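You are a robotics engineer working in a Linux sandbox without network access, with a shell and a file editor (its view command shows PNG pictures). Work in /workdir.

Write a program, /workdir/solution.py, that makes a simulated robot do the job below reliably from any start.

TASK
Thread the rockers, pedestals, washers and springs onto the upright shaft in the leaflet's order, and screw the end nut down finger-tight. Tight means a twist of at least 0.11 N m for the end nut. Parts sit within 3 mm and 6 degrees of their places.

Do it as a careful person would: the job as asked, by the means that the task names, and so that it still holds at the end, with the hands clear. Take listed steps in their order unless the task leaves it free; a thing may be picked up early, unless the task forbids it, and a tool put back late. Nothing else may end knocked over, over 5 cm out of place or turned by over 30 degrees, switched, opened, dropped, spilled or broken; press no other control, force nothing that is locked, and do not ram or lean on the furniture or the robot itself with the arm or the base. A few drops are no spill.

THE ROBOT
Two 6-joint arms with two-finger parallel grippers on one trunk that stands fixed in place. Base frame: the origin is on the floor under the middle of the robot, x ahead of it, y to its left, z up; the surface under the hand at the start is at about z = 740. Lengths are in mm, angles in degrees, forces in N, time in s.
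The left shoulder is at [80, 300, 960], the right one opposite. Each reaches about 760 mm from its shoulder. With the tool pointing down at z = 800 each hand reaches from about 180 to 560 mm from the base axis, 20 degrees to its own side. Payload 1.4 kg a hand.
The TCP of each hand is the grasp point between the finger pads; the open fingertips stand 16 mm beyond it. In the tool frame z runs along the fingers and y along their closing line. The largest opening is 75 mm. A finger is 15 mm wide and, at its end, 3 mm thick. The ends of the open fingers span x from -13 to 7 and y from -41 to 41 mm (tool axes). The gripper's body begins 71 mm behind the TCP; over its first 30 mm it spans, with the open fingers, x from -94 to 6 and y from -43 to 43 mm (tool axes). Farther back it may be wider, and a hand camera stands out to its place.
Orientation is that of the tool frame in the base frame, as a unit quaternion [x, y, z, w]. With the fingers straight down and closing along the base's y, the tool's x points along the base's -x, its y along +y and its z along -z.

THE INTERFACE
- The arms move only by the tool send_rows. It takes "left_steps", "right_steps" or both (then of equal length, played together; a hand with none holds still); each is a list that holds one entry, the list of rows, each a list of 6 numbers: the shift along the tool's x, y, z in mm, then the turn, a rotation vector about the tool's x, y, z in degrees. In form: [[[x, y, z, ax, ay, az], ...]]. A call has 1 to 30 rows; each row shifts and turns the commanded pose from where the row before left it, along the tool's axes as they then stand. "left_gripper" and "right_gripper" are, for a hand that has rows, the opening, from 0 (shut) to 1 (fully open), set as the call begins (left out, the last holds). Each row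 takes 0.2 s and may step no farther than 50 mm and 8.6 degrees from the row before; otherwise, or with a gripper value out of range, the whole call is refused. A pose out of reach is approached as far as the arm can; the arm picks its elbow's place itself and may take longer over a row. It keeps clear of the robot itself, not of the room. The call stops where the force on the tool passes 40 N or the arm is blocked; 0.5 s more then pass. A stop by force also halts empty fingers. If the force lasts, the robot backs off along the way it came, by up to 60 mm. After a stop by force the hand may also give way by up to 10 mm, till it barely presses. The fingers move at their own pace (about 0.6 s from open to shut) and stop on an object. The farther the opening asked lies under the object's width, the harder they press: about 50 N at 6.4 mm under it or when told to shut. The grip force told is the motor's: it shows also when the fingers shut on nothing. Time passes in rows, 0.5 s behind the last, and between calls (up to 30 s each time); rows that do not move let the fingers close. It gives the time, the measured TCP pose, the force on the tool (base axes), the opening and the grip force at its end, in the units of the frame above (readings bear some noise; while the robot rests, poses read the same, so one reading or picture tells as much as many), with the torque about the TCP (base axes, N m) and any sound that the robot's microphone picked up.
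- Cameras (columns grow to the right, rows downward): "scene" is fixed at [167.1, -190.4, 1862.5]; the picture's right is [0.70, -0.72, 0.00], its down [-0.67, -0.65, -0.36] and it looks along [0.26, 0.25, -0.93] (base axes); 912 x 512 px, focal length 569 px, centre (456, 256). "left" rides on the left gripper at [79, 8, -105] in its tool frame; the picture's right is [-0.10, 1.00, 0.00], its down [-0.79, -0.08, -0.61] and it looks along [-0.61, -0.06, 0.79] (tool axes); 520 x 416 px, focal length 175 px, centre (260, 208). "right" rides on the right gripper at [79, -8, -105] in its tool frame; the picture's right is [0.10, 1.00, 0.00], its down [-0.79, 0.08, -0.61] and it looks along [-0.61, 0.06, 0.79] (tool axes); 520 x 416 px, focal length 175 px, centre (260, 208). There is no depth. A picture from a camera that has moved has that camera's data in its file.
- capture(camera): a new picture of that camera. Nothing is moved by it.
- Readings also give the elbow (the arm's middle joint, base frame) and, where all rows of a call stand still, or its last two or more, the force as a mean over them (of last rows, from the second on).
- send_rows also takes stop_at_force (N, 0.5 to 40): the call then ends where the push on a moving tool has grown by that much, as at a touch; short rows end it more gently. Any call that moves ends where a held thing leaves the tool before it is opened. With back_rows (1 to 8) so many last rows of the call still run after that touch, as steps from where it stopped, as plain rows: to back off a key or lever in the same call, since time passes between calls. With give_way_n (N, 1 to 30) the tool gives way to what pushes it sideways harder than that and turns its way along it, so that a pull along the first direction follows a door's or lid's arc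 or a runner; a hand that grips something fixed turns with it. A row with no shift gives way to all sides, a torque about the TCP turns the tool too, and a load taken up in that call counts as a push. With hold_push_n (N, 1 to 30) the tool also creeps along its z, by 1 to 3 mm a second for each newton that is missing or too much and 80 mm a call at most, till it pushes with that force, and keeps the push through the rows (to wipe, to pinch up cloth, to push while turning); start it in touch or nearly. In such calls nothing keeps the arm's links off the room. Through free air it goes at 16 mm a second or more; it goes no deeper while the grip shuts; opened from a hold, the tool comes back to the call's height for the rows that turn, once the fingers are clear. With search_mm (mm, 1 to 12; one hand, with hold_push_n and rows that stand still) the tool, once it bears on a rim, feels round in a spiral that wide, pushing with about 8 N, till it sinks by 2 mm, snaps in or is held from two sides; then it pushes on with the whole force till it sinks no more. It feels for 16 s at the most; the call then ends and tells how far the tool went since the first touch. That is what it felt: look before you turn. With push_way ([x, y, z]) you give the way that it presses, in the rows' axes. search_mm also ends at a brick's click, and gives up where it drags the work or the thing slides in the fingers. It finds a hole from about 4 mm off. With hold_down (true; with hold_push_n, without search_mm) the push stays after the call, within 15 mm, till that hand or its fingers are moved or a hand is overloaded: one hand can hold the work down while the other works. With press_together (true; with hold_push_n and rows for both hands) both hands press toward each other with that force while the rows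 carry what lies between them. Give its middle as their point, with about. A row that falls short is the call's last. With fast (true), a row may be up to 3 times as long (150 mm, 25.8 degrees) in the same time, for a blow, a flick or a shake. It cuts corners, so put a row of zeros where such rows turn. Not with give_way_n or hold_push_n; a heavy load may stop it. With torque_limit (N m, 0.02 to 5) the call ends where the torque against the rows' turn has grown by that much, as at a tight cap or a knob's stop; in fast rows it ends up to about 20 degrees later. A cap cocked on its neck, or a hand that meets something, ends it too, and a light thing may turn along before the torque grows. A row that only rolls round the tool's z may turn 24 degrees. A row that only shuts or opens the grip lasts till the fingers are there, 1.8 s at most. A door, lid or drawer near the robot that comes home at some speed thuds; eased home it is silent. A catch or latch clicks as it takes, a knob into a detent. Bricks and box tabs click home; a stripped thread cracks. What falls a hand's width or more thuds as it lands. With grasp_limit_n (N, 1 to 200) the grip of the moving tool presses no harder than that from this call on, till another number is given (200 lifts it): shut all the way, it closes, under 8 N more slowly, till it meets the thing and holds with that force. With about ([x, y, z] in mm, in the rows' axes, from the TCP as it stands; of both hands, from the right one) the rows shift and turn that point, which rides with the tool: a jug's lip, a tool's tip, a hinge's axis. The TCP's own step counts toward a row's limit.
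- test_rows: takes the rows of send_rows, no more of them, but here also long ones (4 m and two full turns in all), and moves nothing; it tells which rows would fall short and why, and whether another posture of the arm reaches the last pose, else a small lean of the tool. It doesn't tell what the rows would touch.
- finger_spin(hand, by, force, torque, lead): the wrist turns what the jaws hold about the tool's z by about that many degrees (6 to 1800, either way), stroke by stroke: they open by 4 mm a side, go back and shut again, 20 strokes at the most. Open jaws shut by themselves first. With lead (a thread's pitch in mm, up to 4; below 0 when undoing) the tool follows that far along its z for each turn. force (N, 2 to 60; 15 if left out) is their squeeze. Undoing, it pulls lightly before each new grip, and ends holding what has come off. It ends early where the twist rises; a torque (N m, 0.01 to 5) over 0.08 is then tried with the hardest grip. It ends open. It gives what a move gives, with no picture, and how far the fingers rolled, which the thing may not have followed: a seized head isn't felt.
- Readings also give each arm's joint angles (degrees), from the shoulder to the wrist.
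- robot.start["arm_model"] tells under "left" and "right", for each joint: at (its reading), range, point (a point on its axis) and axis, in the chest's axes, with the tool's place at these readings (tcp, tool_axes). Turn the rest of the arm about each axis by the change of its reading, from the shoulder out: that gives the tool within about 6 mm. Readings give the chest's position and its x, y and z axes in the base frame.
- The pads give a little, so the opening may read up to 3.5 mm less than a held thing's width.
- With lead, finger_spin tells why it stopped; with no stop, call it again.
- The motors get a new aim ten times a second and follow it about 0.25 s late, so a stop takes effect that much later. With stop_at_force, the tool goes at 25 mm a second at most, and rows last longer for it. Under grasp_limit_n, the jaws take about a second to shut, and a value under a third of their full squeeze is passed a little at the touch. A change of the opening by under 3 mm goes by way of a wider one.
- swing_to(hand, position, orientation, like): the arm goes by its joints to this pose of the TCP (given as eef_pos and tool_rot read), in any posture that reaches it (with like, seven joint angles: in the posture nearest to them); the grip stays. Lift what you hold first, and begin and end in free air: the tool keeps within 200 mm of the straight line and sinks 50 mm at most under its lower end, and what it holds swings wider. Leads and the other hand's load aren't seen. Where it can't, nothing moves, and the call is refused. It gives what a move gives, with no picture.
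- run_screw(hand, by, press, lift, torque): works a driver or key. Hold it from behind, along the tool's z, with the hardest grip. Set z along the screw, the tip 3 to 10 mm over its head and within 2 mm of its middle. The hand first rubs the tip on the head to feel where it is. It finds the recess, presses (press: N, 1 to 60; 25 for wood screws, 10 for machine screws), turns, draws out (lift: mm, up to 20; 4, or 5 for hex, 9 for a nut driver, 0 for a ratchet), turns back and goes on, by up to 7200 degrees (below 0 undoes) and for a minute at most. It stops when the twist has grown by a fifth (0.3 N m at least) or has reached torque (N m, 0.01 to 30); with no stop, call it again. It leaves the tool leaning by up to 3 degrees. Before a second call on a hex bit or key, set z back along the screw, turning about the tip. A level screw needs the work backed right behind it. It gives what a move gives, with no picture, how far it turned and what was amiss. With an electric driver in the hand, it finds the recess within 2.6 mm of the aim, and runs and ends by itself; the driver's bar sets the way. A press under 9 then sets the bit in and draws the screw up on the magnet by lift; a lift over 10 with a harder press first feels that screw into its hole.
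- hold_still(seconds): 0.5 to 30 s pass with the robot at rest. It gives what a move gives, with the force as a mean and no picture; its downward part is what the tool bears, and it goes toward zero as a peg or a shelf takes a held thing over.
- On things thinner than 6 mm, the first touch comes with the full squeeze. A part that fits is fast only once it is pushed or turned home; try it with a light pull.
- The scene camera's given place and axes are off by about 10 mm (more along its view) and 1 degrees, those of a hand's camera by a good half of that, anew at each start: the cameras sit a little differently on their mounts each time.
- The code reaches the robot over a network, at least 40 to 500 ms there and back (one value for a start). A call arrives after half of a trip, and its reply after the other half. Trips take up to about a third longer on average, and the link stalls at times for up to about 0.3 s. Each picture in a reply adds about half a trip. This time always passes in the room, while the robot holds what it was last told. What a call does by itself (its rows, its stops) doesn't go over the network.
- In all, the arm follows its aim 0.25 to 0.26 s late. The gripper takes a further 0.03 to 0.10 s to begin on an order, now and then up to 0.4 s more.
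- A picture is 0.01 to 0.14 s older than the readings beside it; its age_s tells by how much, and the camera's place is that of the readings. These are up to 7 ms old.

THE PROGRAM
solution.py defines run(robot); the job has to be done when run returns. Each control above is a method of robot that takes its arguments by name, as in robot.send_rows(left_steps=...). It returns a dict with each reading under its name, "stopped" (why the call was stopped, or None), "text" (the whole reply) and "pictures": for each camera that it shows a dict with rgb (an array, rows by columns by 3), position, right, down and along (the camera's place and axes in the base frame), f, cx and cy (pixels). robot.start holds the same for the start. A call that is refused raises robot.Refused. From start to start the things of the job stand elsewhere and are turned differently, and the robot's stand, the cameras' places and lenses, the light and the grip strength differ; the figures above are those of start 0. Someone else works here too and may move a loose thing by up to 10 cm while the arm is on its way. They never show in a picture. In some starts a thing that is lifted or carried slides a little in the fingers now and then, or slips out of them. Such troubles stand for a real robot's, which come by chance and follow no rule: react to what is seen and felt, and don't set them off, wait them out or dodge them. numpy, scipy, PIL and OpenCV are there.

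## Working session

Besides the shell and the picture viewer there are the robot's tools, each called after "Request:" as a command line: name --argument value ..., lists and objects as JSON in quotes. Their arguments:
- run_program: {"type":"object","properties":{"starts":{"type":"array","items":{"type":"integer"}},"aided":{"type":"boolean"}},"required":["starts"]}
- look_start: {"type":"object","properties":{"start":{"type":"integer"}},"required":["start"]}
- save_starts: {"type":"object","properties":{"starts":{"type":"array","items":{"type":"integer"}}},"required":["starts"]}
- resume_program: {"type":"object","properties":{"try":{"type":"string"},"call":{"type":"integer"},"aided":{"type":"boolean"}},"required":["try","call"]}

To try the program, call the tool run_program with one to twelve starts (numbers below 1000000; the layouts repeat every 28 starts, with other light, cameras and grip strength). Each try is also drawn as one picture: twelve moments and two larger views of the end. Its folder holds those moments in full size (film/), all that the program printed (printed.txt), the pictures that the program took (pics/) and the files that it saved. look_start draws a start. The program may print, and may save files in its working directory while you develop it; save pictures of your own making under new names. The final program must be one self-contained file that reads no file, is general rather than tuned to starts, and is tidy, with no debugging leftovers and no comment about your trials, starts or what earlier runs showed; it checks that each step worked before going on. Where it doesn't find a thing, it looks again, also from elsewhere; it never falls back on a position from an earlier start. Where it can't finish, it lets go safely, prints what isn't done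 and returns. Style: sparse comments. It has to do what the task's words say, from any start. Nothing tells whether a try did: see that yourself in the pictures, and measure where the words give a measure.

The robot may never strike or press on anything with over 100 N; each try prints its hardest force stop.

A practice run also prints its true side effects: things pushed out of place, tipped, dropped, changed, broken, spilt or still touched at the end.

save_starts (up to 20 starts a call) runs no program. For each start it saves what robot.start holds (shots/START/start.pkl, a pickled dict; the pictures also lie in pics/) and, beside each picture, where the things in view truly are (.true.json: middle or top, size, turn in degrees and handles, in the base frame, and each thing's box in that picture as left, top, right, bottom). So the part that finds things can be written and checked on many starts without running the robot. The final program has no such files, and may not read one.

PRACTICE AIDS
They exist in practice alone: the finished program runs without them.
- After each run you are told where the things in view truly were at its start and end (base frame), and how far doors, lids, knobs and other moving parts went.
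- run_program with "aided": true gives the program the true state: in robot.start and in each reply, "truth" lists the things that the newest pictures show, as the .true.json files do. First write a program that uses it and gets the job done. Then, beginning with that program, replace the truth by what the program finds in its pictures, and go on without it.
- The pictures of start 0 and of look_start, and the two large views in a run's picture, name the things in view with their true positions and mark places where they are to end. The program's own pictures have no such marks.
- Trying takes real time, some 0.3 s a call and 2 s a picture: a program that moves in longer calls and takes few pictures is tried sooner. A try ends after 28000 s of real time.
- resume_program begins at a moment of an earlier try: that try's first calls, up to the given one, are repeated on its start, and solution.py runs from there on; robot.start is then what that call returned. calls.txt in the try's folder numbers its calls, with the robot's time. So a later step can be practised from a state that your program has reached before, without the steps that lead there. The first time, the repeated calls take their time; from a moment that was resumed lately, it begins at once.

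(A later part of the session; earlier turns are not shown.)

```bash
cd /workdir; cat src/f_survey.py
```

```text
# ---------------------------------------------------------------- survey

ORDER = ["inlet rocker", "plain pedestal", "exhaust rocker", "washer", "spring", "washer",
         "inlet rocker", "oil pedestal", "exhaust rocker", "washer", "spring", "washer",
         "inlet rocker", "plain pedestal", "exhaust rocker", "washer", "nut"]
ARM_SPREAD = np.r_[np.repeat([0.7, 3.0, 4.0, 4.5, 0.5], 3), 0.6]
VIEW_SPREAD = np.array([0.6, 0.6, 0.5, 0.17, 0.17, 0.15])
SURVEY_RING = [(330, 290, 930, -80, 12), (430, 310, 950, -45, 42), (450, 330, 930, -5, 25), (340, 370, 920, 45, 10)]
UPRIGHT = np.eye(3)


def family(name):
    return name.split()[-1]


def adjust(arms, views, things, scales):
    """Fits the arms' errors, the things' places and some slack in each view to all sightings."""
    blocks = ([(arm, arm.error, ARM_SPREAD) for arm in arms] + [(view, view.slack, VIEW_SPREAD) for view in views]
              + [(thing, np.zeros(3), np.full(3, 50.0)) for thing in things])
    ends = np.cumsum([len(value) for _, value, _ in blocks])
    index = {id(owner): np.arange(end - len(value), end) for (owner, value, _), end in zip(blocks, ends)}
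    prior = np.diag(1 / np.concatenate([spread for _, _, spread in blocks]))
    for arm in arms:
        # The errors turn the hand far more than they shift its tip.
        p, _, points, axes = arm.chain.frames(arm.chain.at)
        at = index[id(arm)]
        prior[np.ix_(at[6:9], at[:6])] = np.radians(np.cross(axes, p - points)).T / ARM_SPREAD[6]
    for scale in scales:
        H = prior.T @ prior
        g = -H @ np.concatenate([value for _, value, _ in blocks])
        for thing in things:
            period = thing.shape.period
            for seen in thing.sightings:
                view, twist = seen.view, yaw_of(seen.R @ thing.R.T)
                R = yawed(twist - (wrap(twist, period) if period else 0)) @ thing.R
                placed = seen.points @ R.T + thing.t
                miss = ((seen.pixels - view.project(placed)[0]) * seen.normals).sum(1)
                G = view.gradient(placed, seen.normals)
                by_view = -np.c_[G, np.radians(np.cross(placed - view.eye, G))]
                by_yaw = np.radians(np.cross(placed - thing.t, G))[:, 2] * bool(period)
                J = np.c_[by_view @ view.motion, by_view, G[:, :2], by_yaw]
                weights = seen.weights / (1 + np.average(miss ** 2, weights=seen.weights + 1e-9) / scale ** 2) ** 2
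                at = np.concatenate([index[id(owner)] for owner in (view.arm, view, thing)])
                H[np.ix_(at, at)] += (J.T * weights) @ J
                g[at] += (J.T * weights) @ miss
        step = np.linalg.solve(H, g)
        for owner, value, _ in blocks[:len(arms) + len(views)]:
            value += step[index[id(owner)]]
        for view in views:
            view.arm.locate(view)
        for thing in things:
            dx, dy, turn = step[index[id(thing)]]
            thing.R, thing.t = yawed(turn) @ thing.R, thing.t + [dx, dy, 0]


def cluster(found, gate):
    """Groups the sightings of several views into things."""
    things = []
    for seen, pixel in sorted(found, key=lambda pair: norm(pair[0].t - pair[0].view.eye)):
        t, period = seen.view.on_plane(pixel, TABLE), seen.shape.period
        reach = gate * (2 if seen.name in ("fixture", "rack") else 1)
        same = [thing for thing in things if family(thing.name) == family(seen.name) and norm(thing.t - t) < reach
                and all(other.view is not seen.view for other in thing.sightings)
                and (not period or abs(wrap(yaw_of(seen.R @ thing.R.T), period)) < 20)]
        if same:
            min(same, key=lambda thing: norm(thing.t - t)).sightings.append(seen)
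        else:
            things.append(Thing(seen.name, yawed(yaw_of(seen.R)), t, [seen]))
    return things


def evidence(thing, views, edges=True):
    """Agreement of colours, the table's share around and the edges' support; near views count most."""
    rows = [(1e-9, -1, 0, 0)]
    for view in views:
        _, mean, around, share = view.judge(thing.shape, thing.R, thing.t)
        if share > 0.6 and norm(thing.middle - view.eye) < 600:
            support = view.track(thing.name, thing.R, thing.t, [2, 2, 1, 0.5, 0.5, 3], reaches=(1.5,)).support if edges else 0
            rows.append((share / norm(thing.middle - view.eye) ** 2, mean, around, support))
    rows = np.array(rows)
    return np.average(rows[:, 1:], 0, rows[:, 0])


def overlap(a, b):
    return a.shape.distance((b.middle[None] * [1, 1, 0] + (b.t[2] + 4) * UP - a.t) @ a.R)[0] < 8


def shade(rocker, views):
    """A rocker's brightness against the table around it."""
    top = np.array([[x, y, 15] for x in (20, 25, 30, 35) for y in (-2, 0, 1.5)]) @ rocker.R.T + rocker.t
    around = level(circle(60) + rocker.t[:2], TABLE)
    shades = []
    for view in views:
        bare = view.shows(around) & (view.sample(view.table, view.project(around)[0][None])[0] > 0.7)
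        if view.shows(top).all() and bare.sum() > 5 and norm(rocker.t - view.eye) < 2.2 * (view.eye[2] - TABLE):
            shades.append(view.brightness(top) - view.brightness(around[bare]))
    return np.median(shades) if shades else 0.0


def nipple(pedestal, views):
    """Above zero where the oil nipple shows."""
    return sum(view.judge(SHAPES["oil pedestal"], pedestal.R, pedestal.t)[0]
               - view.judge(SHAPES["pedestal"], pedestal.R, pedestal.t)[0] for view in views)


class Survey:
    """Finds the fixture and the parts, and from them the errors of the arms and cameras."""

    def __init__(self, bench):
        self.bench, self.views, self.found = bench, [], []
        self.registered, self.divide = 0, 0.0

    def add(self, view):
        if view is not None:
            view.read_colours()
            self.views.append(view)
            for seen in view.detect([(name, UPRIGHT) for name in SHAPES]):
                self.found.append((seen, view.project(seen.t)[0]))

    def register(self):
        bench, self.registered = self.bench, len(self.views)
        for gate in (45, 25, 14):
            things = cluster([pair for pair in self.found if pair[0].name != "rack"], gate)
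            adjust(bench.arms, self.views, things, gate / np.array([2, 4, 8, 14]))
        racks = [Thing("rack", rack.R, rack.t + shift * rack.R[:, 1]) for shift in range(-64, 65, 8)
                 for rack in cluster([pair for pair in self.found if pair[0].name == "rack"], 25)]
        things += sorted(racks, key=lambda rack: evidence(rack, self.views, False)[0])[-1:]
        bench.things = []
        self.refine(things, 6)
        rated = [(thing, *evidence(thing, self.views)) for thing in things]
        for thing, mean, around, support in sorted(rated, key=lambda r: -r[3] - 0.2 * r[1] - (r[0].name == "fixture")):
            if mean > 0.1 and around > 0.5 and support > 0.47 and not any(
                    overlap(other, thing) or other.name == thing.name == "fixture" for other in bench.things):
                bench.things.append(thing)
        bench.fixture = next((thing for thing in bench.things if thing.name == "fixture"), None)
        if bench.fixture is None:
            return
        for rack in [thing for thing in bench.things if thing.name == "rack"]:
            washers = [Thing("washer", UPRIGHT, rack.t + rack.R @ peg) for peg in PEGS]
            bench.things += [washer for washer in washers if evidence(washer, self.views, False)[0] > -0.6]
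        self.sort_out()
        self.refine(bench.things, 3)
        bench.things = [thing for thing in bench.things if thing.sightings or thing.name in ("washer", "rack", "fixture")]
        bench.map_table(self.views)

    def refine(self, things, leeway):
        """Follows each thing's edges in every view that shows it, and fits everything to them."""
        for thing in things:
            views = [view for view in self.views if thing.name == "fixture" or (
                view.shows(thing.middle) and norm(thing.middle - view.eye) < 500)]
            tracked = [view.track(thing.name, thing.R, thing.t, [leeway, leeway, 2, 0.7, 0.7, leeway],
                                  self.bench.screens(view, thing)) for view in views]
            thing.sightings = [seen for seen in tracked if seen.support > 0.5 and len(seen.points) > 20]
        adjust(self.bench.arms, self.views, things, (6, 3, 1.5, 1, 1))

    def learn(self, view, load=None):
        """Adds a view of the known things to the fit."""
        bench, kept = self.bench, copy(view)
        kept.slack = np.zeros(6)
        for thing in bench.things:
            if thing is bench.fixture or (view.shows(thing.middle) and norm(thing.middle - view.eye) < 450):
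                seen = kept.track(thing.name, thing.R, thing.t, [3, 3, 1.5, 0.6, 0.6, 2], bench.screens(view, thing, load))
                if seen.support > 0.6 and len(seen.points) > 20:
                    thing.sightings.append(seen)
        kept.rgb = kept.contrast = kept.blind = None
        self.views.append(kept)
        adjust(bench.arms, self.views, bench.things + bench.gone, (4, 2, 1))
        for part in bench.stack:
            part.t = bench.on_axis(part.t[2])
        view.arm.locate(view)

    def classify(self, thing, views):
        """Tells a light rocker from a dark one and the oil pedestal from a plain one."""
        thing.kind = thing.name
        if thing.name == "rocker":
            thing.kind = "inlet rocker" if shade(thing, views) > self.divide else "exhaust rocker"
        elif family(thing.name) == "pedestal":
            thing.name, thing.kind = ("oil pedestal",) * 2 if nipple(thing, views) > 0 else ("pedestal", "plain pedestal")

    def sort_out(self):
        shades = [shade(thing, self.views) for thing in self.bench.things if thing.name == "rocker"]
        self.divide = np.median(shades) if len(shades) == 6 else 0.0
        for thing in self.bench.things:
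            self.classify(thing, self.views)

    def seek(self, lost):
        """Looks for a part around its last place, and then all over the table."""
        bench = self.bench
        ring = [lost.t[:2] + 120 * forward(angle)[:2] for angle in range(0, 360, 90)]
        for spot in [lost.t[:2]] + ring + sorted(SEARCH, key=lambda spot: norm(spot - lost.t[:2])):
            view = bench.look_at(np.array(spot))
            if view is not None:
                self.learn(view)
                view.read_colours()
                for seen in sorted(self.candidates(view, lost.name), key=lambda seen: norm(seen.t - lost.t)):
                    found = self.confirm(seen)
                    if found is not None:
                        bench.things.append(found)
                if lost.kind not in self.missing():
                    return

    def candidates(self, view, name):
        """Sightings of this shape that no known thing accounts for."""
        bench = self.bench
        sightings = view.detect([(other, UPRIGHT) for other in SHAPES])
        for rack in [thing for thing in bench.things if thing.name == "rack" and name == "washer"]:
            sightings += [view.track(name, UPRIGHT, rack.t + rack.R @ peg, [1.5, 1.5, 1, 0.5, 0.5, 0]) for peg in PEGS]
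        return [seen for seen in sightings if family(seen.name) == family(name) and seen.support > 0.5
                and not any(overlap(other, Thing(name, seen.R, seen.t)) for other in bench.things if other.name != "rack")]

    def confirm(self, seen):
        """The thing behind a sighting, if a second picture shows it too."""
        t = np.r_[seen.t[:2], TABLE if seen.t[2] < TABLE + 8 else TABLE + PEGS[0, 2]]
        view = self.bench.look_at(t, height=170.0) or seen.view
        view.read_colours()
        seen = view.track(seen.name, yawed(yaw_of(seen.R)), t, [4, 4, 1, 0.5, 0.5, 5])
        if seen.support < 0.55:
            return None
        found = Thing(seen.name, yawed(yaw_of(seen.R)), np.r_[seen.t[:2], t[2]])
        self.classify(found, [view])
        return found

    def missing(self):
        kinds = [thing.kind for thing in self.bench.things + self.bench.stack]
        return [kind for kind in dict.fromkeys(ORDER) if kinds.count(kind) < ORDER.count(kind)]

    def doubtful(self):
        return [thing for thing in self.bench.things if thing.name != "washer" and
                sum((250 / norm(thing.middle - seen.view.eye)) ** 2 for seen in thing.sightings) < 1]

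    def run(self):
        bench = self.bench
        for arm in bench.arms:
            self.add(arm.look(arm.robot.start["pictures"][arm.name]))
        for arm in bench.arms:
            for x, y, z, heading, tilt in SURVEY_RING:
                arm.sweep([arm.joints, arm.solve(np.array([x, arm.side * y, z]), tool(arm.side * heading, tilt))])
                self.add(arm.look())
        self.register()
        if bench.fixture is None:
            raise Trouble("the fixture is nowhere to be seen")
        shaft = bench.fixture.t * [1, 1, 0]
        for arm in bench.arms:
            for x, y in ((-170, 40), (130, 150)):
                self.add(bench.look_at(shaft + [x, arm.side * y, 0], [arm], gap=30.0))
        self.register()
        for thing in self.doubtful():
            self.add(bench.look_at(thing.t))
        for spot in [None] + SEARCH:
            if spot and self.missing():
                self.add(bench.look_at(np.array(spot)))
            if len(self.views) > self.registered:
                self.register()
        self.calibrate()

    def calibrate(self):
        """Pictures from postures like those of the job."""
        bench = self.bench
        for arm in bench.arms:
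            poses = [(np.array([430, arm.side * 290, 850]), heading) for heading in (75, -80)]
            poses += [(bench.on_axis(z) - back * forward(arm.side * heading), heading)
                      for heading, back, z in ((-65, 110, 860), (-65, 45, 1050), (-10, 45, 1050))]
            for p, heading in poses:
                R = tool(arm.side * heading, 50)
                q = arm.solve(p, R)[None]
                if arm.margin(q) > 2 and bench.clearance(arm, q, FULL_OPENING) > 14:
                    bench.travel(arm, p, R, FULL_OPENING, gap=25.0)
                    self.learn(arm.look())


SEARCH = [(700, -200), (700, 100), (520, -430), (520, 430), (340, -220), (340, 220), (680, -400), (680, 350),
          (520, -200), (520, 200), (330, 0), (330, -450), (330, 450)]
```

```bash
cd /workdir; cat src/g_plan.py src/h_handle.py
```

```text
# ---------------------------------------------------------------- grasps and plans

HOVER = 75.0
OVER_TIP = TIP + 18
FAR_TILT = 62.0
LEANING = (40, 44, 48, 50, 52, 56)
STEEP = (0, 15, 30)


@dataclass(frozen=True)
class Grasp:
    """Where the pads meet a part, and the hand's heading, both in the part's frame."""
    centre: tuple
    heading: float
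    width: float
    tips: float
    tilts: tuple = STEEP + LEANING
    threads: bool = True
    cost: float = 0.0

    @property
    def opening(self):
        return self.width + 14 if self.width else 0

    def pose(self, t, yaw, tilt):
        """The tool's pose on a level part, with the fingertips as far over its underside as `tips` says."""
        heading, lean = yaw + self.heading, np.radians(tilt)
        rise = self.tips + np.maximum(14 * np.cos(lean) + 6 * np.sin(lean), 15 * np.cos(lean))
        p = t + yawed(yaw) @ [*self.centre, 0] + np.multiply.outer(rise, UP)
        return p - 0.11 * np.asarray(tilt)[..., None] * forward(heading), tool(heading, tilt)

    def clearing_tilt(self, z, tilt):
        """The least tilt from this one on that keeps the gripper's body off the shaft, with the part at this height."""
        tilts = np.arange(tilt, 70, 0.5)
        p, R = self.pose(z * UP, np.full(len(tilts), -self.heading), tilts)
        face = p[:, None] + np.linspace([0, 0, -64.5], [-94, 0, -64.5], 20) @ np.swapaxes(R, 1, 2)
        return tilts[((face[..., 0] < -15.5) | (face[..., 2] > TIP + 12)).all(1).argmax()]


@dataclass(frozen=True)
class Hook:
    """The shut fingertips in a part's bore. A rolled hand reaches farther and keeps its camera higher."""
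    heading: float
    roll: float
    tips: float
    opening: float = 0.0

    def pose(self, t, yaw, tilt):
        R = tool(self.heading, tilt) @ yawed(self.roll)
        return t + self.tips * UP - R @ [5, -3 * np.sign(self.roll), 14], R


def pedestal_grasps(length):
    """Across the foot's ends for threading; the other ways, some of them askew, only move it on the table."""
    ways = [(-25.5, 90, 54), (-25.5, 270, 54), (-2, 270, 32), (length / 2 - 31, 0, length), (length / 2 - 31, 180, length)]
    return [Grasp((0, -25.5), 90, 54, 4.5), Grasp((0, -2), 90, 32, 4.5, (0, 15), False, 1)] + [
        Grasp((0, y), heading + skew, width, 4.5, threads=False, cost=2 + abs(skew) / 2 + 6 * (width > 60))
        for y, heading, width in ways for skew in ((0, -16, 16) if width < 60 else (0,))]


GRASPS = {
    "rocker": [Grasp((0, 0), end + skew, 30, 4.8, cost=abs(skew) / 8) for end in (0, 180) for skew in range(-20, 21, 10)],
    "pedestal": pedestal_grasps(47),
    "oil pedestal": pedestal_grasps(67),
    "spring": [Grasp((0, 0), heading, 26, 6.5) for heading in range(-180, 180, 15)],
    "washer": [Grasp((0, 0), heading, 32, -4.6) for heading in range(-180, 180, 15)],
    "nut": [Grasp((0, 0), heading, 19, 5.6) for heading in range(-180, 180, 60)],
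}


def grasps_for(thing):
    """The fingertips reach below a washer on its peg, but not below one on the table."""
    flat = thing.name == "washer" and thing.t[2] < TABLE + 8
    return [replace(grasp, tips=-1.0) if flat else grasp for grasp in GRASPS[thing.name]]


@dataclass
class Plan:
    score: float
    arm: Arm
    grasp: Grasp
    tilt: float
    goal: tuple = None

    def pose(self, thing):
        return self.grasp.pose(thing.t, yaw_of(thing.R), self.tilt)


def best(plans):
    return max(plans, key=lambda plan: plan.score, default=None)


class Planner:
    """Chooses how to take a part: straight to the shaft, or first to a better place on the table."""

    def __init__(self, bench):
        self.bench = bench

    @property
    def target_yaw(self):
        return wrap(yaw_of(self.bench.fixture.R), 180) - 90

    def rate(self, arm, p, R, width, skip, lifts=(0, 25, HOVER)):
        """How comfortably the hand can come down to these poses; minus infinity where it can't."""
        joints = [arm.solve(p + lift * UP, R) for lift in lifts]
        margin = np.min([arm.margin(q) for q in joints], 0)
        usable = margin > 2
        gap = np.zeros(len(p))
        if usable.any():
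            gap[usable] = np.min([self.bench.clearance(arm, q[usable], width, skip, landing=True) for q in joints], 0)
        return np.where(usable & (gap > 2.5), np.minimum(margin, 16) + 1.5 * np.minimum(gap, 10) - 31, -np.inf)

    @property
    def turning_height(self):
        return min(self.bench.top + 16, SHOULDER - 7)

    def at_shaft(self, arm, grasp, yaws, z, tilt):
        bench = self.bench
        p, R = grasp.pose(bench.on_axis(z), yaws, tilt)
        return self.rate(arm, p, R, grasp.opening, [bench.fixture] + bench.stack, (0,))

    @property
    def pivot_height(self):
        return max(SHOULDER - 34, self.bench.top + 4)

    def course(self, arm, name, grasp, tilt, steep=None):
        """A rating of this grasp at the shaft; the part's yaws over the tip and on the stack, and the last tilt."""
        top, low = self.bench.top, self.turning_height
        yaws = arm.side * np.arange(-85.0, 26, 5) - grasp.heading
        ends = np.full(len(yaws), self.target_yaw) if SHAPES[name].period == 360 else yaws
        turns, steep = wrap(ends - yaws), steep or grasp.clearing_tilt(top, tilt)
        if name == "nut":
            stages = [(yaws, OVER_TIP, tilt), (yaws, SHOULDER, tilt)]
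        else:
            stages = [(yaws, OVER_TIP, tilt), (yaws, self.pivot_height, tilt), (yaws, low, steep),
                      (ends - turns / 2, low, steep), (ends, low + 10, steep), (ends, top, steep)]
        rating = np.min([self.at_shaft(arm, grasp, *stage) for stage in stages], 0)
        # Only a round part can pivot between the pads.
        usable = (np.abs(turns) < 60) & (steep == tilt or family(name) != "pedestal")
        rating = np.where(usable, rating - np.abs(turns) / 8, -np.inf)
        i = rating.argmax()
        courses = [(rating[i], (ends[i] - turns[i], ends[i], steep))]
        if name == "rocker" and rating[i] < -6 and steep < FAR_TILT:
            rating, course = self.course(arm, name, grasp, tilt, FAR_TILT)
            courses.append((rating - 5, course))
        return max(courses)

    def holds(self, thing, threading):
        """The ways to take a thing where it lies."""
        plans = []
        for arm in self.bench.arms:
            for grasp in grasps_for(thing):
                tilts = np.array(LEANING if threading else grasp.tilts, float)
                if grasp.threads or not threading:
                    p, R = grasp.pose(thing.t, np.full(len(tilts), yaw_of(thing.R)), tilts)
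                    rating = self.rate(arm, p, R, grasp.opening, [thing])
                    plans += [Plan(score - grasp.cost, arm, grasp, tilt)
                              for score, tilt in zip(rating, tilts) if score > -np.inf]
        return plans

    def direct(self, thing):
        plans, at_shaft = [], {}
        for plan in self.holds(thing, True):
            key = plan.arm, plan.tilt, plan.grasp if thing.shape.period == 360 else None
            if key not in at_shaft:
                at_shaft[key] = self.course(plan.arm, thing.name, plan.grasp, plan.tilt)[0]
            rating = at_shaft[key]
            if rating > -np.inf:
                score = plan.score + 0.6 * rating - 0.3 * abs(plan.tilt - 54)
                plans.append(replace(plan, score=score))
        return best(plans)

    def room(self, thing, spots):
        """How far these spots are from the table's edge and from all other things."""
        others = [other.shape.distance((spots + 5 * UP - other.t) @ other.R)
                  for other in self.bench.things if other is not thing]
        return np.min(others + [at_cells(self.bench.to_edge, spots) - 15], 0)

    def staging(self, thing):
        """Free places and turns on the table, rated by how well the part goes to the shaft from there."""
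        x, y = grid(np.arange(320, 561, 40), np.arange(-360, 361, 40))
        spots = np.c_[x, y, np.full(len(x), TABLE)]
        spots = spots[self.room(thing, spots) > thing.shape.radius + 16]
        index, yaws = grid(np.arange(len(spots)), np.arange(0, max(thing.shape.period, 1), 15))
        places, scores = spots[index.astype(int)], np.full(len(yaws), -np.inf)
        for arm in self.bench.arms:
            for grasp in GRASPS[thing.name][::1 if thing.shape.period else 2]:
                for tilt in (48, 52) if grasp.threads else ():
                    rating = self.course(arm, thing.name, grasp, tilt)[0]
                    if rating > -np.inf:
                        here = self.rate(arm, *grasp.pose(places, yaws, tilt), grasp.opening, [thing], (0, HOVER))
                        scores = np.maximum(scores, here + 0.6 * rating - grasp.cost)
                        break
        if np.isfinite(scores).any():
            off = np.abs(wrap(yaws[:, None] - np.unique(yaws[np.isfinite(scores)]))).min(1)
            scores = np.where(np.isfinite(scores), scores, -60 - off / 6 - norm(places[:, :2] - [400, 0]) / 15)
        return places, yaws, scores

    def restage(self, thing, holds=None):
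        holds = holds or sorted(self.holds(thing, False), key=lambda plan: -plan.score)
        if not holds:
            return None
        places, yaws, scores = self.staging(thing)
        plans = []
        for plan in holds[:24]:
            p, R = plan.grasp.pose(places, yaws, plan.tilt)
            total = scores + self.rate(plan.arm, p, R, plan.grasp.opening, [thing], (0, HOVER))
            total -= norm(places - thing.t) / 80
            if np.isfinite(total).any():
                i = total.argmax()
                plans.append(replace(plan, score=plan.score + total[i], goal=(places[i], yaws[i])))
        return best(plans)

    def drag(self, thing):
        """A pull along the table toward the robot."""
        plans, others = [], [other for other in self.bench.things if other is not thing]
        tilts, outline = np.array([20.0, 35, 50, 56, 62, 68]), thing.shape.points @ thing.R.T + thing.t
        pulls = []
        for angle, length in product(range(105, 256, 15), (35, 70)):
            pull = length * forward(angle)
            swept = np.vstack([outline + pull * share for share in (0.3, 0.6, 1)])
            gap = min(other.shape.distance((swept - other.t) @ other.R).min() for other in others)
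            if gap > 0 and at_cells(self.bench.to_edge, thing.t + pull) > 60:
                pulls.append((pull, min(gap, 12)))
        for arm, heading, roll in product(self.bench.arms, range(-90, 91, 15), (0, -45, 45)):
            hook = Hook(heading, roll, thing.shape.height - 8)
            p, R = hook.pose(thing.t, 0, tilts)
            start = self.rate(arm, p, R, 0, [thing], (0, 45)) - np.maximum(tilts - 50, 0) / 3 - abs(roll) / 15
            for pull, gap in pulls if np.isfinite(start).any() else ():
                rating = start + self.rate(arm, p + pull, R, 0, [thing], (0, 45))
                nearer = -pull @ unit((thing.t - arm.chain.point[0]) * [1, 1, 0])
                if rating.max() > -np.inf and nearer > 15:
                    plans.append(Plan(rating.max() + gap + nearer / 4, arm, hook, tilts[rating.argmax()], pull))
        return best(plans)


# ---------------------------------------------------------------- handling parts

FIRM, SNUG, LIGHT = 50.0, 30.0, 10.0
FREE = np.inf


def holding(load, R, t):
    """The tool's pose that gives the held part this pose."""
    axes = R @ load.R.T
    return t - axes @ load.t, axes


def backed(p, R, back, up):
    return p - back * forward(heading_of(R)) + up * UP, R


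def spin_of(thing, leeway):
    return leeway if thing.shape.period else 0.0


class Handler:
    """Takes parts from the table, carries them and puts them down."""

    def __init__(self, robot):
        self.bench = Bench(robot)
        self.survey, self.planner = Survey(self.bench), Planner(self.bench)
        self.plan = self.load = None

    @property
    def arm(self):
        return self.plan.arm

    @property
    def carried(self):
        """Where the held part is, by the arm's readings."""
        p, R = self.arm.pose
        return p + R @ self.load.t

    def hover(self, thing, height, least):
        """Comes over a part and corrects its place by a picture."""
        bench, arm = self.bench, self.arm
        bench.travel(arm, *backed(*self.plan.pose(thing), 0, height), self.plan.grasp.opening)
        view = arm.look()
        self.survey.learn(view)
        leeway = 1.5 if thing.t[2] > TABLE else 3.5
        seen = view.track(thing.name, thing.R, thing.t, [leeway, leeway, 1, 0.6, 0.6, spin_of(thing, 4)],
                          bench.screens(view, thing))
        bench.forget(thing)
        if seen.support < least:
            self.survey.seek(thing)
            raise Trouble(f"the {thing.kind} is not where it was")
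        # One low picture tells the distance less well than all the earlier ones.
        ray = unit((seen.t - view.eye) * [1, 1, 0])
        spot = seen.t - ray * np.clip((seen.t - thing.t) @ ray, -5, 5) * (1 if thing.sightings else 0.5)
        bench.things.append(Thing(thing.name, yawed(yaw_of(seen.R)), np.r_[spot[:2], thing.t[2]], kind=thing.kind))
        return bench.things[-1]

    def pick(self, thing, least):
        part = self.hover(thing, HOVER, least)
        p, R = self.plan.pose(part)
        self.arm.lower(p, R)
        self.arm.settle(p, R, (1.3, 1.3, 1.5))
        held = self.close_on(part)
        self.bench.forget(part)
        self.arm.go((p + 12 * UP, R), (p + HOVER * UP, R))
        if not held:
            self.survey.seek(part)
            raise Trouble(f"the fingers didn't close on the {thing.kind}")
        self.check_grip()

    def close_on(self, part):
        """Grips a part, and works out how it then sits in the hand."""
        arm, grasp = self.arm, self.plan.grasp
        if not -3.6 < arm.grip(0, FIRM) - grasp.width < (2 if grasp.threads else 5):
            arm.grip(grasp.opening)
            return False
        p, R = arm.pose
        squared = part.shape.period and part.name != "rocker"
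        turn = yawed(heading_of(R) - grasp.heading) if squared else part.R
        centre = part.t + part.R @ [*grasp.centre, 0]
        across = forward(heading_of(R) + 90)
        centre -= across * ((centre - p) @ across)
        self.load = Thing(part.name, R.T @ turn, R.T @ (centre - turn @ [*grasp.centre, 0] - p), kind=part.kind)
        return True

    @property
    def empty(self):
        return self.arm.width < self.plan.grasp.width - 7

    def check_grip(self):
        if self.empty:
            raise Trouble(f"the {self.load.kind} has left the fingers")

    def check_load(self, view):
        """Measures how the part sits in the fingers, and whether it has slid."""
        self.check_grip()
        load, (p, R) = self.load, view.tool
        firm, slid = (view.track(load.name, R @ load.R, p + R @ load.t, spread, axes=yawed(heading_of(R)))
                      for spread in ([0.3, 0.8, 0.7, 0.3, 0.5, spin_of(load, 2.5)], [1.5, 1, 3.5, 1, 5, spin_of(load, 3.5)]))
        seen = slid if slid.support > firm.support + 0.12 else firm
        if seen.support > 0.45:
            load.R, load.t = R.T @ seen.R, R.T @ (seen.t - p)

    def put_down(self, spot, yaw):
        arm, load = self.arm, self.load
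        self.bench.travel(arm, *backed(*holding(load, yawed(yaw), spot), 0, HOVER), load=load)
        self.check_load(arm.look())
        p, R = holding(load, yawed(yaw), spot)
        arm.lower(p, R)
        arm.settle(p, R, (FREE, FREE, 1.5), 2)
        self.check_grip()
        part, self.load = replace(load, R=yawed(yaw_of(arm.pose[1] @ load.R)), t=np.r_[self.carried[:2], TABLE]), None
        self.bench.things.append(part)
        arm.let_go(self.plan.grasp.opening)
        p, R = arm.pose
        arm.go((p + 25 * UP, R), (p + HOVER * UP, R))
        # A grip askew may or may not have turned the part.
        if family(part.name) == "pedestal" and self.plan.grasp.heading % 90:
            self.bench.forget(part)
            self.survey.seek(part)

    def set_aside(self):
        """Puts the held part on a free spot of the table."""
        plan = self.planner.restage(replace(self.load, R=UPRIGHT, t=np.r_[self.carried[:2], TABLE]), [self.plan])
        if plan is None:
            raise Trouble(f"no room to put the {self.load.kind} down")
        self.put_down(*plan.goal)

    def drag(self, thing, least):
        plan, arm = self.plan, self.arm
        part = self.hover(thing, 45, least)
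        p, R = plan.pose(part)
        arm.lower(p + 14 * UP, R, 8)
        arm.settle(p + 14 * UP, R, (1, 1, 2))
        self.bench.forget(part)
        arm.go((p, R), step=5)
        arm.go((p + plan.goal, R), step=8)
        moved = replace(part, t=part.t + (arm.pose[0] - p) * [1, 1, 0])
        arm.go((p + plan.goal + 25 * UP, R), (p + plan.goal + HOVER * UP, R))
        self.survey.seek(moved)

    def fetch(self, kind, attempt):
        """One move toward having a part of this kind in the hand, held so that it goes onto the shaft."""
        planner = self.planner
        parts = [thing for thing in self.bench.things if thing.kind == kind]
        if not parts:
            self.survey.seek(Thing(kind.replace("plain ", "") if "rocker" not in kind else "rocker", UPRIGHT,
                                   self.bench.on_axis(TABLE), kind=kind))
            raise Trouble(f"no {kind} is to be seen")
        least = 0.42 if attempt < 3 else 0.25
        for choose in (planner.direct, planner.restage, planner.drag):
            plans = [(plan, part) for part in parts if (plan := choose(part))]
            plan, part = max(plans, key=lambda pair: pair[0].score, default=(None, None))
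            if plan is None or (choose == planner.direct and attempt == 0 and kind != "washer" and plan.score < -18):
                continue
            print(choose.__name__, kind, part.t, plan.arm.name, plan.grasp.heading, plan.tilt, "%.0f" % plan.score)
            self.plan = plan
            if choose == planner.drag:
                self.drag(part, least)
            else:
                self.pick(part, least)
                if choose == planner.restage:
                    self.put_down(*plan.goal)
            return
        raise Trouble(f"the {kind} can't be reached")
```

```bash
cd /workdir; cat src/i_nut.py src/j_job.py src/z_run.py
```

```text
# ---------------------------------------------------------------- screwing

class Spanner:
    """Turns the nut with the fingers from the side, one flat at a stroke."""
    GRASP, TILT, ADVANCE = Grasp((0, 0), 0, 19, 7.0), 56, 0.22

    def __init__(self, planner, arm, nut, shift):
        self.bench, self.arm, self.nut, self.shift = planner.bench, arm, nut, shift
        middles = arm.side * np.arange(-70.0, 11, 5)
        rating = np.min([planner.at_shaft(arm, self.GRASP, middles + turn, TIP - 6, self.TILT) for turn in (-32, 32)], 0)
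        self.start = middles[rating.argmax()] + 30
        self.heading = self.start - (self.start - yaw_of(nut.R)) % 60

    @property
    def height(self):
        """How far the nut still has to go."""
        return self.nut.t[2] - SHOULDER

    def rise(self, by):
        self.nut.t[2] = np.clip(self.nut.t[2] + by, SHOULDER, TIP - 3)

    def pose(self, down=0.0):
        return self.GRASP.pose(self.nut.t + self.shift - down * UP, self.heading, self.TILT)

    def swing(self, heading, down=0.0):
        path = []
        for self.heading in np.linspace(self.heading, heading, int(abs(self.heading - heading) / 8) + 2)[1:]:
            path.append(self.pose(down))
        self.arm.go(*path)

    def measure(self, gain):
        view = self.arm.look()
        seen = max((view.track("nut", yawed(self.heading), self.nut.t + self.shift + up * UP, [0.7, 0.7, 0.6, 0.5, 0.5, 3])
                    for up in (-2.7, 0, 2.7)), key=lambda seen: seen.support)
        print("  nut s%.2f %.1f %.1f" % (seen.support, self.nut.t[2], seen.t[2]))
        if seen.support > 0.4:
            self.rise(gain * (seen.t[2] - self.nut.t[2]))

    def take(self, force):
        """Shuts the fingers on two flats: neither on the flange below them nor on the bare tip."""
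        for _ in range(5):
            self.arm.settle(*self.pose(), (2, 2, 1.2))
            width = self.arm.grip(0, force)
            if 16.5 < width < 22.3:
                return True
            print("  take", width, self.arm.miss(*self.pose())[:3])
            self.arm.grip(36)
            self.rise(2.0 if width > 19 else -2.5)
            self.arm.go(self.pose())
        return False

    def stroke(self, step):
        """Turns on by a flat at most; true if the nut stays behind and forces the jaws apart."""
        arm, end = self.arm, self.start - 60
        widths, stuck = [arm.width], False
        while self.heading > end + 1 and not stuck:
            self.swing(max(self.heading - step, end), 4.0 * (self.height > 7))
            widths.append(arm.width)
            stuck = max(min(widths) + 1, 20) < arm.width < 22.6
        print("  stroke", widths, "%.1f" % self.nut.t[2], arm.miss(*self.pose())[:3], stuck)
        arm.grip(36)
        self.nut.R = yawed(self.heading)
        self.rise(-self.ADVANCE)
        return stuck

    def run(self):
        """Runs the nut down lightly and tightens it; false if there is no nut to grip."""
        arm, firmly = self.arm, False
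        self.bench.travel(arm, *backed(*self.pose(), 50, 26), 36)
        arm.go(backed(*self.pose(), 0, 26))
        arm.lower(*self.pose())
        for count in range(90):
            if count % 5 == 4:
                self.measure(0.35)
            if not self.take(SNUG if firmly else LIGHT):
                return False
            stuck = self.stroke(6 if firmly else 15 if self.height < 3.5 or count > 30 else 30)
            if stuck and firmly:
                self.measure(0.5)
                if self.height < 4:
                    return True
            firmly = stuck
            self.swing(self.start)
        raise Trouble("the nut doesn't run down")


# ---------------------------------------------------------------- the job

PAST_SHOULDER = SHOULDER - 5.5


class Job(Handler):
    """Threads the parts onto the shaft and screws the nut down."""

    def __init__(self, robot):
        super().__init__(robot)
        self.failures = (Trouble, robot.Refused)
        self.shift = np.zeros(3)

    def on_shaft(self, z, yaw, aside=0.0):
        """The tool's pose with the held part on the shaft's line, as far as the hand has seen or felt that line."""
        return holding(self.load, yawed(yaw), self.bench.on_axis(z) + self.shift + aside)

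    def ways(self, yaw):
        """Ahead of the hand and to its left."""
        return yawed(yaw + self.plan.grasp.heading).T[:2]

    @property
    def off_line(self):
        return (self.carried - self.bench.fixture.t - self.shift) * [1, 1, 0]

    def aim(self, yaw):
        """Corrects the part's place in the fingers, and the shaft's line sideways, by a picture."""
        bench, view, across = self.bench, self.arm.look(), self.ways(yaw)[1]
        self.survey.learn(view, self.load)
        self.check_load(view)
        fixture = bench.fixture
        seen = view.track("fixture", fixture.R, fixture.t, [3, 3, 2, 0.3, 0.3, 0.5], bench.screens(view, fixture, self.load))
        if seen.support > 0.4:
            tip = seen.t + (TIP - TABLE) * seen.R[:, 2]
            self.shift = self.shift + across * ((tip - fixture.t - self.shift) @ across)
        print("  seen s%.2f" % seen.support, self.ways(yaw) @ self.shift)

    def touch(self, z, yaw, aside):
        """Pushes the held part sideways; returns how far from the shaft's line it gets."""
        self.arm.go(self.on_shaft(z, yaw, aside), step=7)
        self.check_grip()
        return self.off_line @ unit(aside)

    def feel(self, z, yaw, reach):
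        """Touches the shaft with the bore from four sides and aims at the middle; returns the play."""
        plays = []
        for way in self.ways(yaw):
            one, other = (self.touch(z, yaw, side * reach * way) for side in (1, -1))
            plays.append(one + other)
            print("  feel %.1f %.1f z%.1f" % (one, other, self.carried[2]))
            if plays[-1] < 1.15 * reach:
                self.shift = self.shift + way * (one - other) / 2
        return max(plays)

    def centre(self, z, yaw, within=0.8, tries=3):
        self.arm.go(self.on_shaft(z, yaw), step=8)
        self.arm.settle(*self.on_shaft(z, yaw), (within, within, FREE), tries)
        self.check_grip()

    def press(self, z, yaw, passed):
        """Pushes the part down past a height. While it is blocked, it is drawn across the aim under that push."""
        lead = -0.7 * self.ways(yaw)[0]
        for deeper in range(6):
            self.arm.go(self.on_shaft(z - 1.5 * deeper, yaw, lead), step=2 if deeper else 5)
            self.check_grip()
            print("  press %.1f" % self.carried[2], self.ways(yaw) @ self.off_line)
            if self.carried[2] < passed:
                return True
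            lead = lead - 4 * unit(self.off_line)
        return False

    def come_over(self, yaw):
        """Carries the part to just over the tip."""
        self.shift = np.zeros(3)
        over = self.on_shaft(OVER_TIP + 6, yaw)
        self.bench.travel(self.arm, *backed(*over, 55, 0), load=self.load)
        self.check_grip()
        self.arm.go(over, step=20)
        self.aim(yaw)

    def pass_shoulder(self, yaw):
        """Lowers the bore around the thin tip, centres it by touch and takes it past the shoulder."""
        arm, z = self.arm, SHOULDER + 6
        passed = max(PAST_SHOULDER, self.bench.top + 3)
        self.centre(TIP + 14, yaw, 1.2, 2)
        for attempt in range(3):
            arm.go(self.on_shaft(z, yaw), step=6)
            print("  low %.1f" % self.carried[2])
            if self.carried[2] < passed:
                return
            if self.feel(z, yaw, 13) < 15:
                self.centre(z, yaw)
                if self.press(SHOULDER - 14, yaw, passed + attempt * (passed > PAST_SHOULDER)):
                    return
                arm.go(self.on_shaft(z + 8, yaw), step=8)
        raise Trouble(f"the {self.load.kind} doesn't go onto the shaft")

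    def pivot(self, yaw, tilt):
        """Leans the hand back about the pads, with the part on the shaft, to clear the shaft or to reach farther."""
        arm, load, z = self.arm, self.load, self.planner.pivot_height
        p, R = self.on_shaft(z, yaw)
        arm.go((p, R), step=10)
        arm.grip(0, LIGHT)
        pads = R.T @ (self.bench.on_axis(z + 0.6 * load.shape.height) + self.shift - p)
        swing, path = about(np.array([0.0, 1.0, 0.0]), (tilt - tilt_of(R)) / 5), []
        for _ in range(5):
            load.R, load.t = swing @ load.R, pads + swing @ (load.t - pads)
            path.append(self.on_shaft(z, yaw))
        arm.go(*path)
        arm.settle(*path[-1], (FREE, FREE, FREE), 2)
        self.plan = replace(self.plan, tilt=tilt)

    def slide_down(self, first, last, tilt):
        """Brings the part down the shaft onto the stack, and turns it to its place on the way."""
        arm, top, low = self.arm, self.bench.top, self.planner.turning_height
        end = top + (5 if self.load.name == "washer" else 0.5)
        if tilt > self.plan.tilt:
            self.pivot(first, tilt)
        if top < SHOULDER - 10:
            way = [self.on_shaft(z, first) for z in np.arange(self.carried[2] - 10, low, -12)]
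            arm.go(*way, *(self.on_shaft(low, yaw) for yaw in np.linspace(first, last, int(abs(last - first) / 5) + 2)))
            arm.trim(*self.on_shaft(low, last), (0, 0, 1))
            arm.go(self.on_shaft(end, last), step=5)
            arm.settle(*self.on_shaft(end, last), (FREE, FREE, 3), 2)
        print("  seat %.1f" % (self.carried[2] - top))

    def set_nut(self, yaw):
        """Finds the tip by touching it with the nut's flange, and lowers the nut over it."""
        arm, ways = self.arm, self.ways(yaw)
        beside = self.on_shaft(TIP - 11, yaw, -32 * ways[0])
        arm.go(self.on_shaft(TIP + 18, yaw, -32 * ways[0]), beside, step=12)
        arm.settle(*beside, (1, 1, 2))
        nearer = 18.4 - self.touch(TIP - 11, yaw, -10 * ways[0])
        print("  flange %.1f z%.1f" % (nearer, self.carried[2]))
        arm.go(beside, self.on_shaft(TIP + 18, yaw, -32 * ways[0]), step=12)
        line = self.shift + nearer * (abs(nearer) < 5.5) * ways[0]
        for hop in ([0, 0], [-1.5, 0], [1.5, 0], [0, 1.5], [0, -1.5], [-3, 0], [3, 0]):
            self.shift = line
            arm.go(self.on_shaft(TIP + 18, yaw), step=12)
            self.aim(yaw)
            self.shift = self.shift + hop @ ways
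            self.centre(TIP + 7, yaw, 0.6)
            self.press(TIP - 14, yaw, TIP - 4.5)
            if self.feel(TIP - 14, yaw, 7) < 4.5 and self.carried[2] < TIP - 4:
                return self.centre(TIP - 12, yaw)
        raise Trouble("the nut doesn't go onto the tip")

    def release(self):
        """Leaves the held part on the shaft."""
        z = self.carried[2] if self.load.name == "nut" else self.bench.top
        self.bench.stack.append(replace(self.load, R=yawed(yaw_of(self.arm.pose[1] @ self.load.R)), t=self.bench.on_axis(z)))
        self.load = None
        self.arm.let_go(self.plan.grasp.opening + 8)
        self.withdraw()

    def withdraw(self):
        p, R = self.arm.pose
        self.arm.go((p + 12 * UP, R), (p + 26 * UP, R), backed(p, R, 55, 40), backed(p, R, 60, 80), step=20)

    def thread(self):
        """Takes the held part over the tip and leaves it on the stack."""
        plan = self.plan
        first, last, tilt = self.planner.course(plan.arm, self.load.name, plan.grasp, plan.tilt)[1]
        self.come_over(first)
        if self.load.name == "nut":
            self.set_nut(first)
        else:
            self.pass_shoulder(first)
            self.slide_down(first, last, tilt)
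        self.release()

    def inspect(self, part):
        """Looks at a part on the shaft."""
        view = self.arm.look()
        self.survey.learn(view)
        screens, turns = self.bench.screens(view, part), np.arange(-32, 33, 8) if part.shape.period else (0,)
        return max((view.track(part.name, yawed(turn) @ part.R, part.t, [1, 1, 1.5, 0.5, 0.5, spin_of(part, 2.5)], screens)
                    for turn in turns), key=lambda seen: seen.support)

    def square(self):
        """Turns the top part until it points as the leaflet shows."""
        arm, stack, target = self.arm, self.bench.stack, self.planner.target_yaw
        for attempt in range(4):
            part = stack[-1]
            seen = self.inspect(part)
            error = wrap(yaw_of(seen.R) - target)
            print(part.kind, "s%.2f" % seen.support, seen.t - part.t, "%.1f" % error)
            if not part.shape.period or seen.support < 0.35:
                return
            part.R = yawed(yaw_of(seen.R))
            if abs(error) < 2.8 or attempt == 3:
                return
            across = self.ways(target)[1]
            self.shift = across * ((seen.t - part.t) @ across)
            there = replace(part, t=part.t + self.shift)
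            p, R = self.plan.pose(there)
            arm.go(backed(p, R, 55, 40), (p + 26 * UP, R), step=20)
            arm.lower(p, R)
            arm.settle(p, R, (1.3, 1.3, 1.5))
            if self.close_on(there):
                stack.pop()
                end = self.on_shaft(part.t[2] + 1, target)
                arm.go(end, step=5)
                arm.settle(*end, (FREE, FREE, FREE), 2)
                self.release()
            else:
                self.withdraw()

    def screw(self):
        found = Spanner(self.planner, self.arm, self.bench.stack[-1], self.shift).run()
        self.arm.grip(45, 200)
        self.withdraw()
        if not found:
            self.survey.seek(self.bench.stack.pop())
            raise Trouble("the nut is not on the tip")

    def recover(self, regrip):
        """Gets the hand clear after trouble, and finds a part that has left it."""
        bench, arm, load = self.bench, self.arm, self.load
        p, R = arm.pose
        near = norm((p - bench.fixture.t)[:2]) < 45
        if load is None:
            if near or p[2] < TABLE + 60:
                arm.let_go(max(arm.width, self.plan.grasp.opening))
                self.withdraw() if near else arm.go((p + HOVER * UP, R))
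        elif norm(self.off_line) < 8 and self.carried[2] < PAST_SHOULDER and load.name != "nut":
            self.release()
        elif self.empty:
            self.load = None
            arm.grip(self.plan.grasp.opening)
            self.withdraw() if near else arm.go((p + max(TABLE + HOVER - p[2], 1) * UP, R))
            self.survey.seek(replace(load, t=np.r_[p[:2], TABLE]))
        else:
            arm.go((p + max((OVER_TIP + 8 if near else TABLE + HOVER) - self.carried[2], 1) * UP, R), step=8)
            if regrip:
                self.set_aside()

    def fit(self, kind):
        """Gets one more part onto the stack."""
        count = len(self.bench.stack)
        for attempt in range(12):
            try:
                if len(self.bench.stack) == count and self.load is None:
                    self.fetch(kind, attempt)
                if self.load is not None:
                    self.thread()
                if len(self.bench.stack) > count:
                    return self.screw() if kind == "nut" else self.square()
            except self.failures as trouble:
                print("trouble:", str(trouble)[:120])
                if self.plan is not None:
                    with suppress(*self.failures):
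                        self.recover(attempt % 3 == 2)
        raise Trouble(f"the {kind} is not in its place")

    def retire(self):
        """Puts down what is still held, and takes both hands away."""
        if self.load is not None:
            with suppress(*self.failures):
                self.set_aside()
        for arm in self.bench.arms:
            with suppress(*self.failures):
                self.bench.park(arm)

    def run(self):
        done = 0
        try:
            self.survey.run()
            print("missing", self.survey.missing())
            for kind in ORDER:
                self.fit(kind)
                done += 1
        except self.failures as trouble:
            print(f"Stopped: {trouble}. Not done: {', '.join(ORDER[done:])}.")
        self.retire()


def run(robot):
    Job(robot).run()
```

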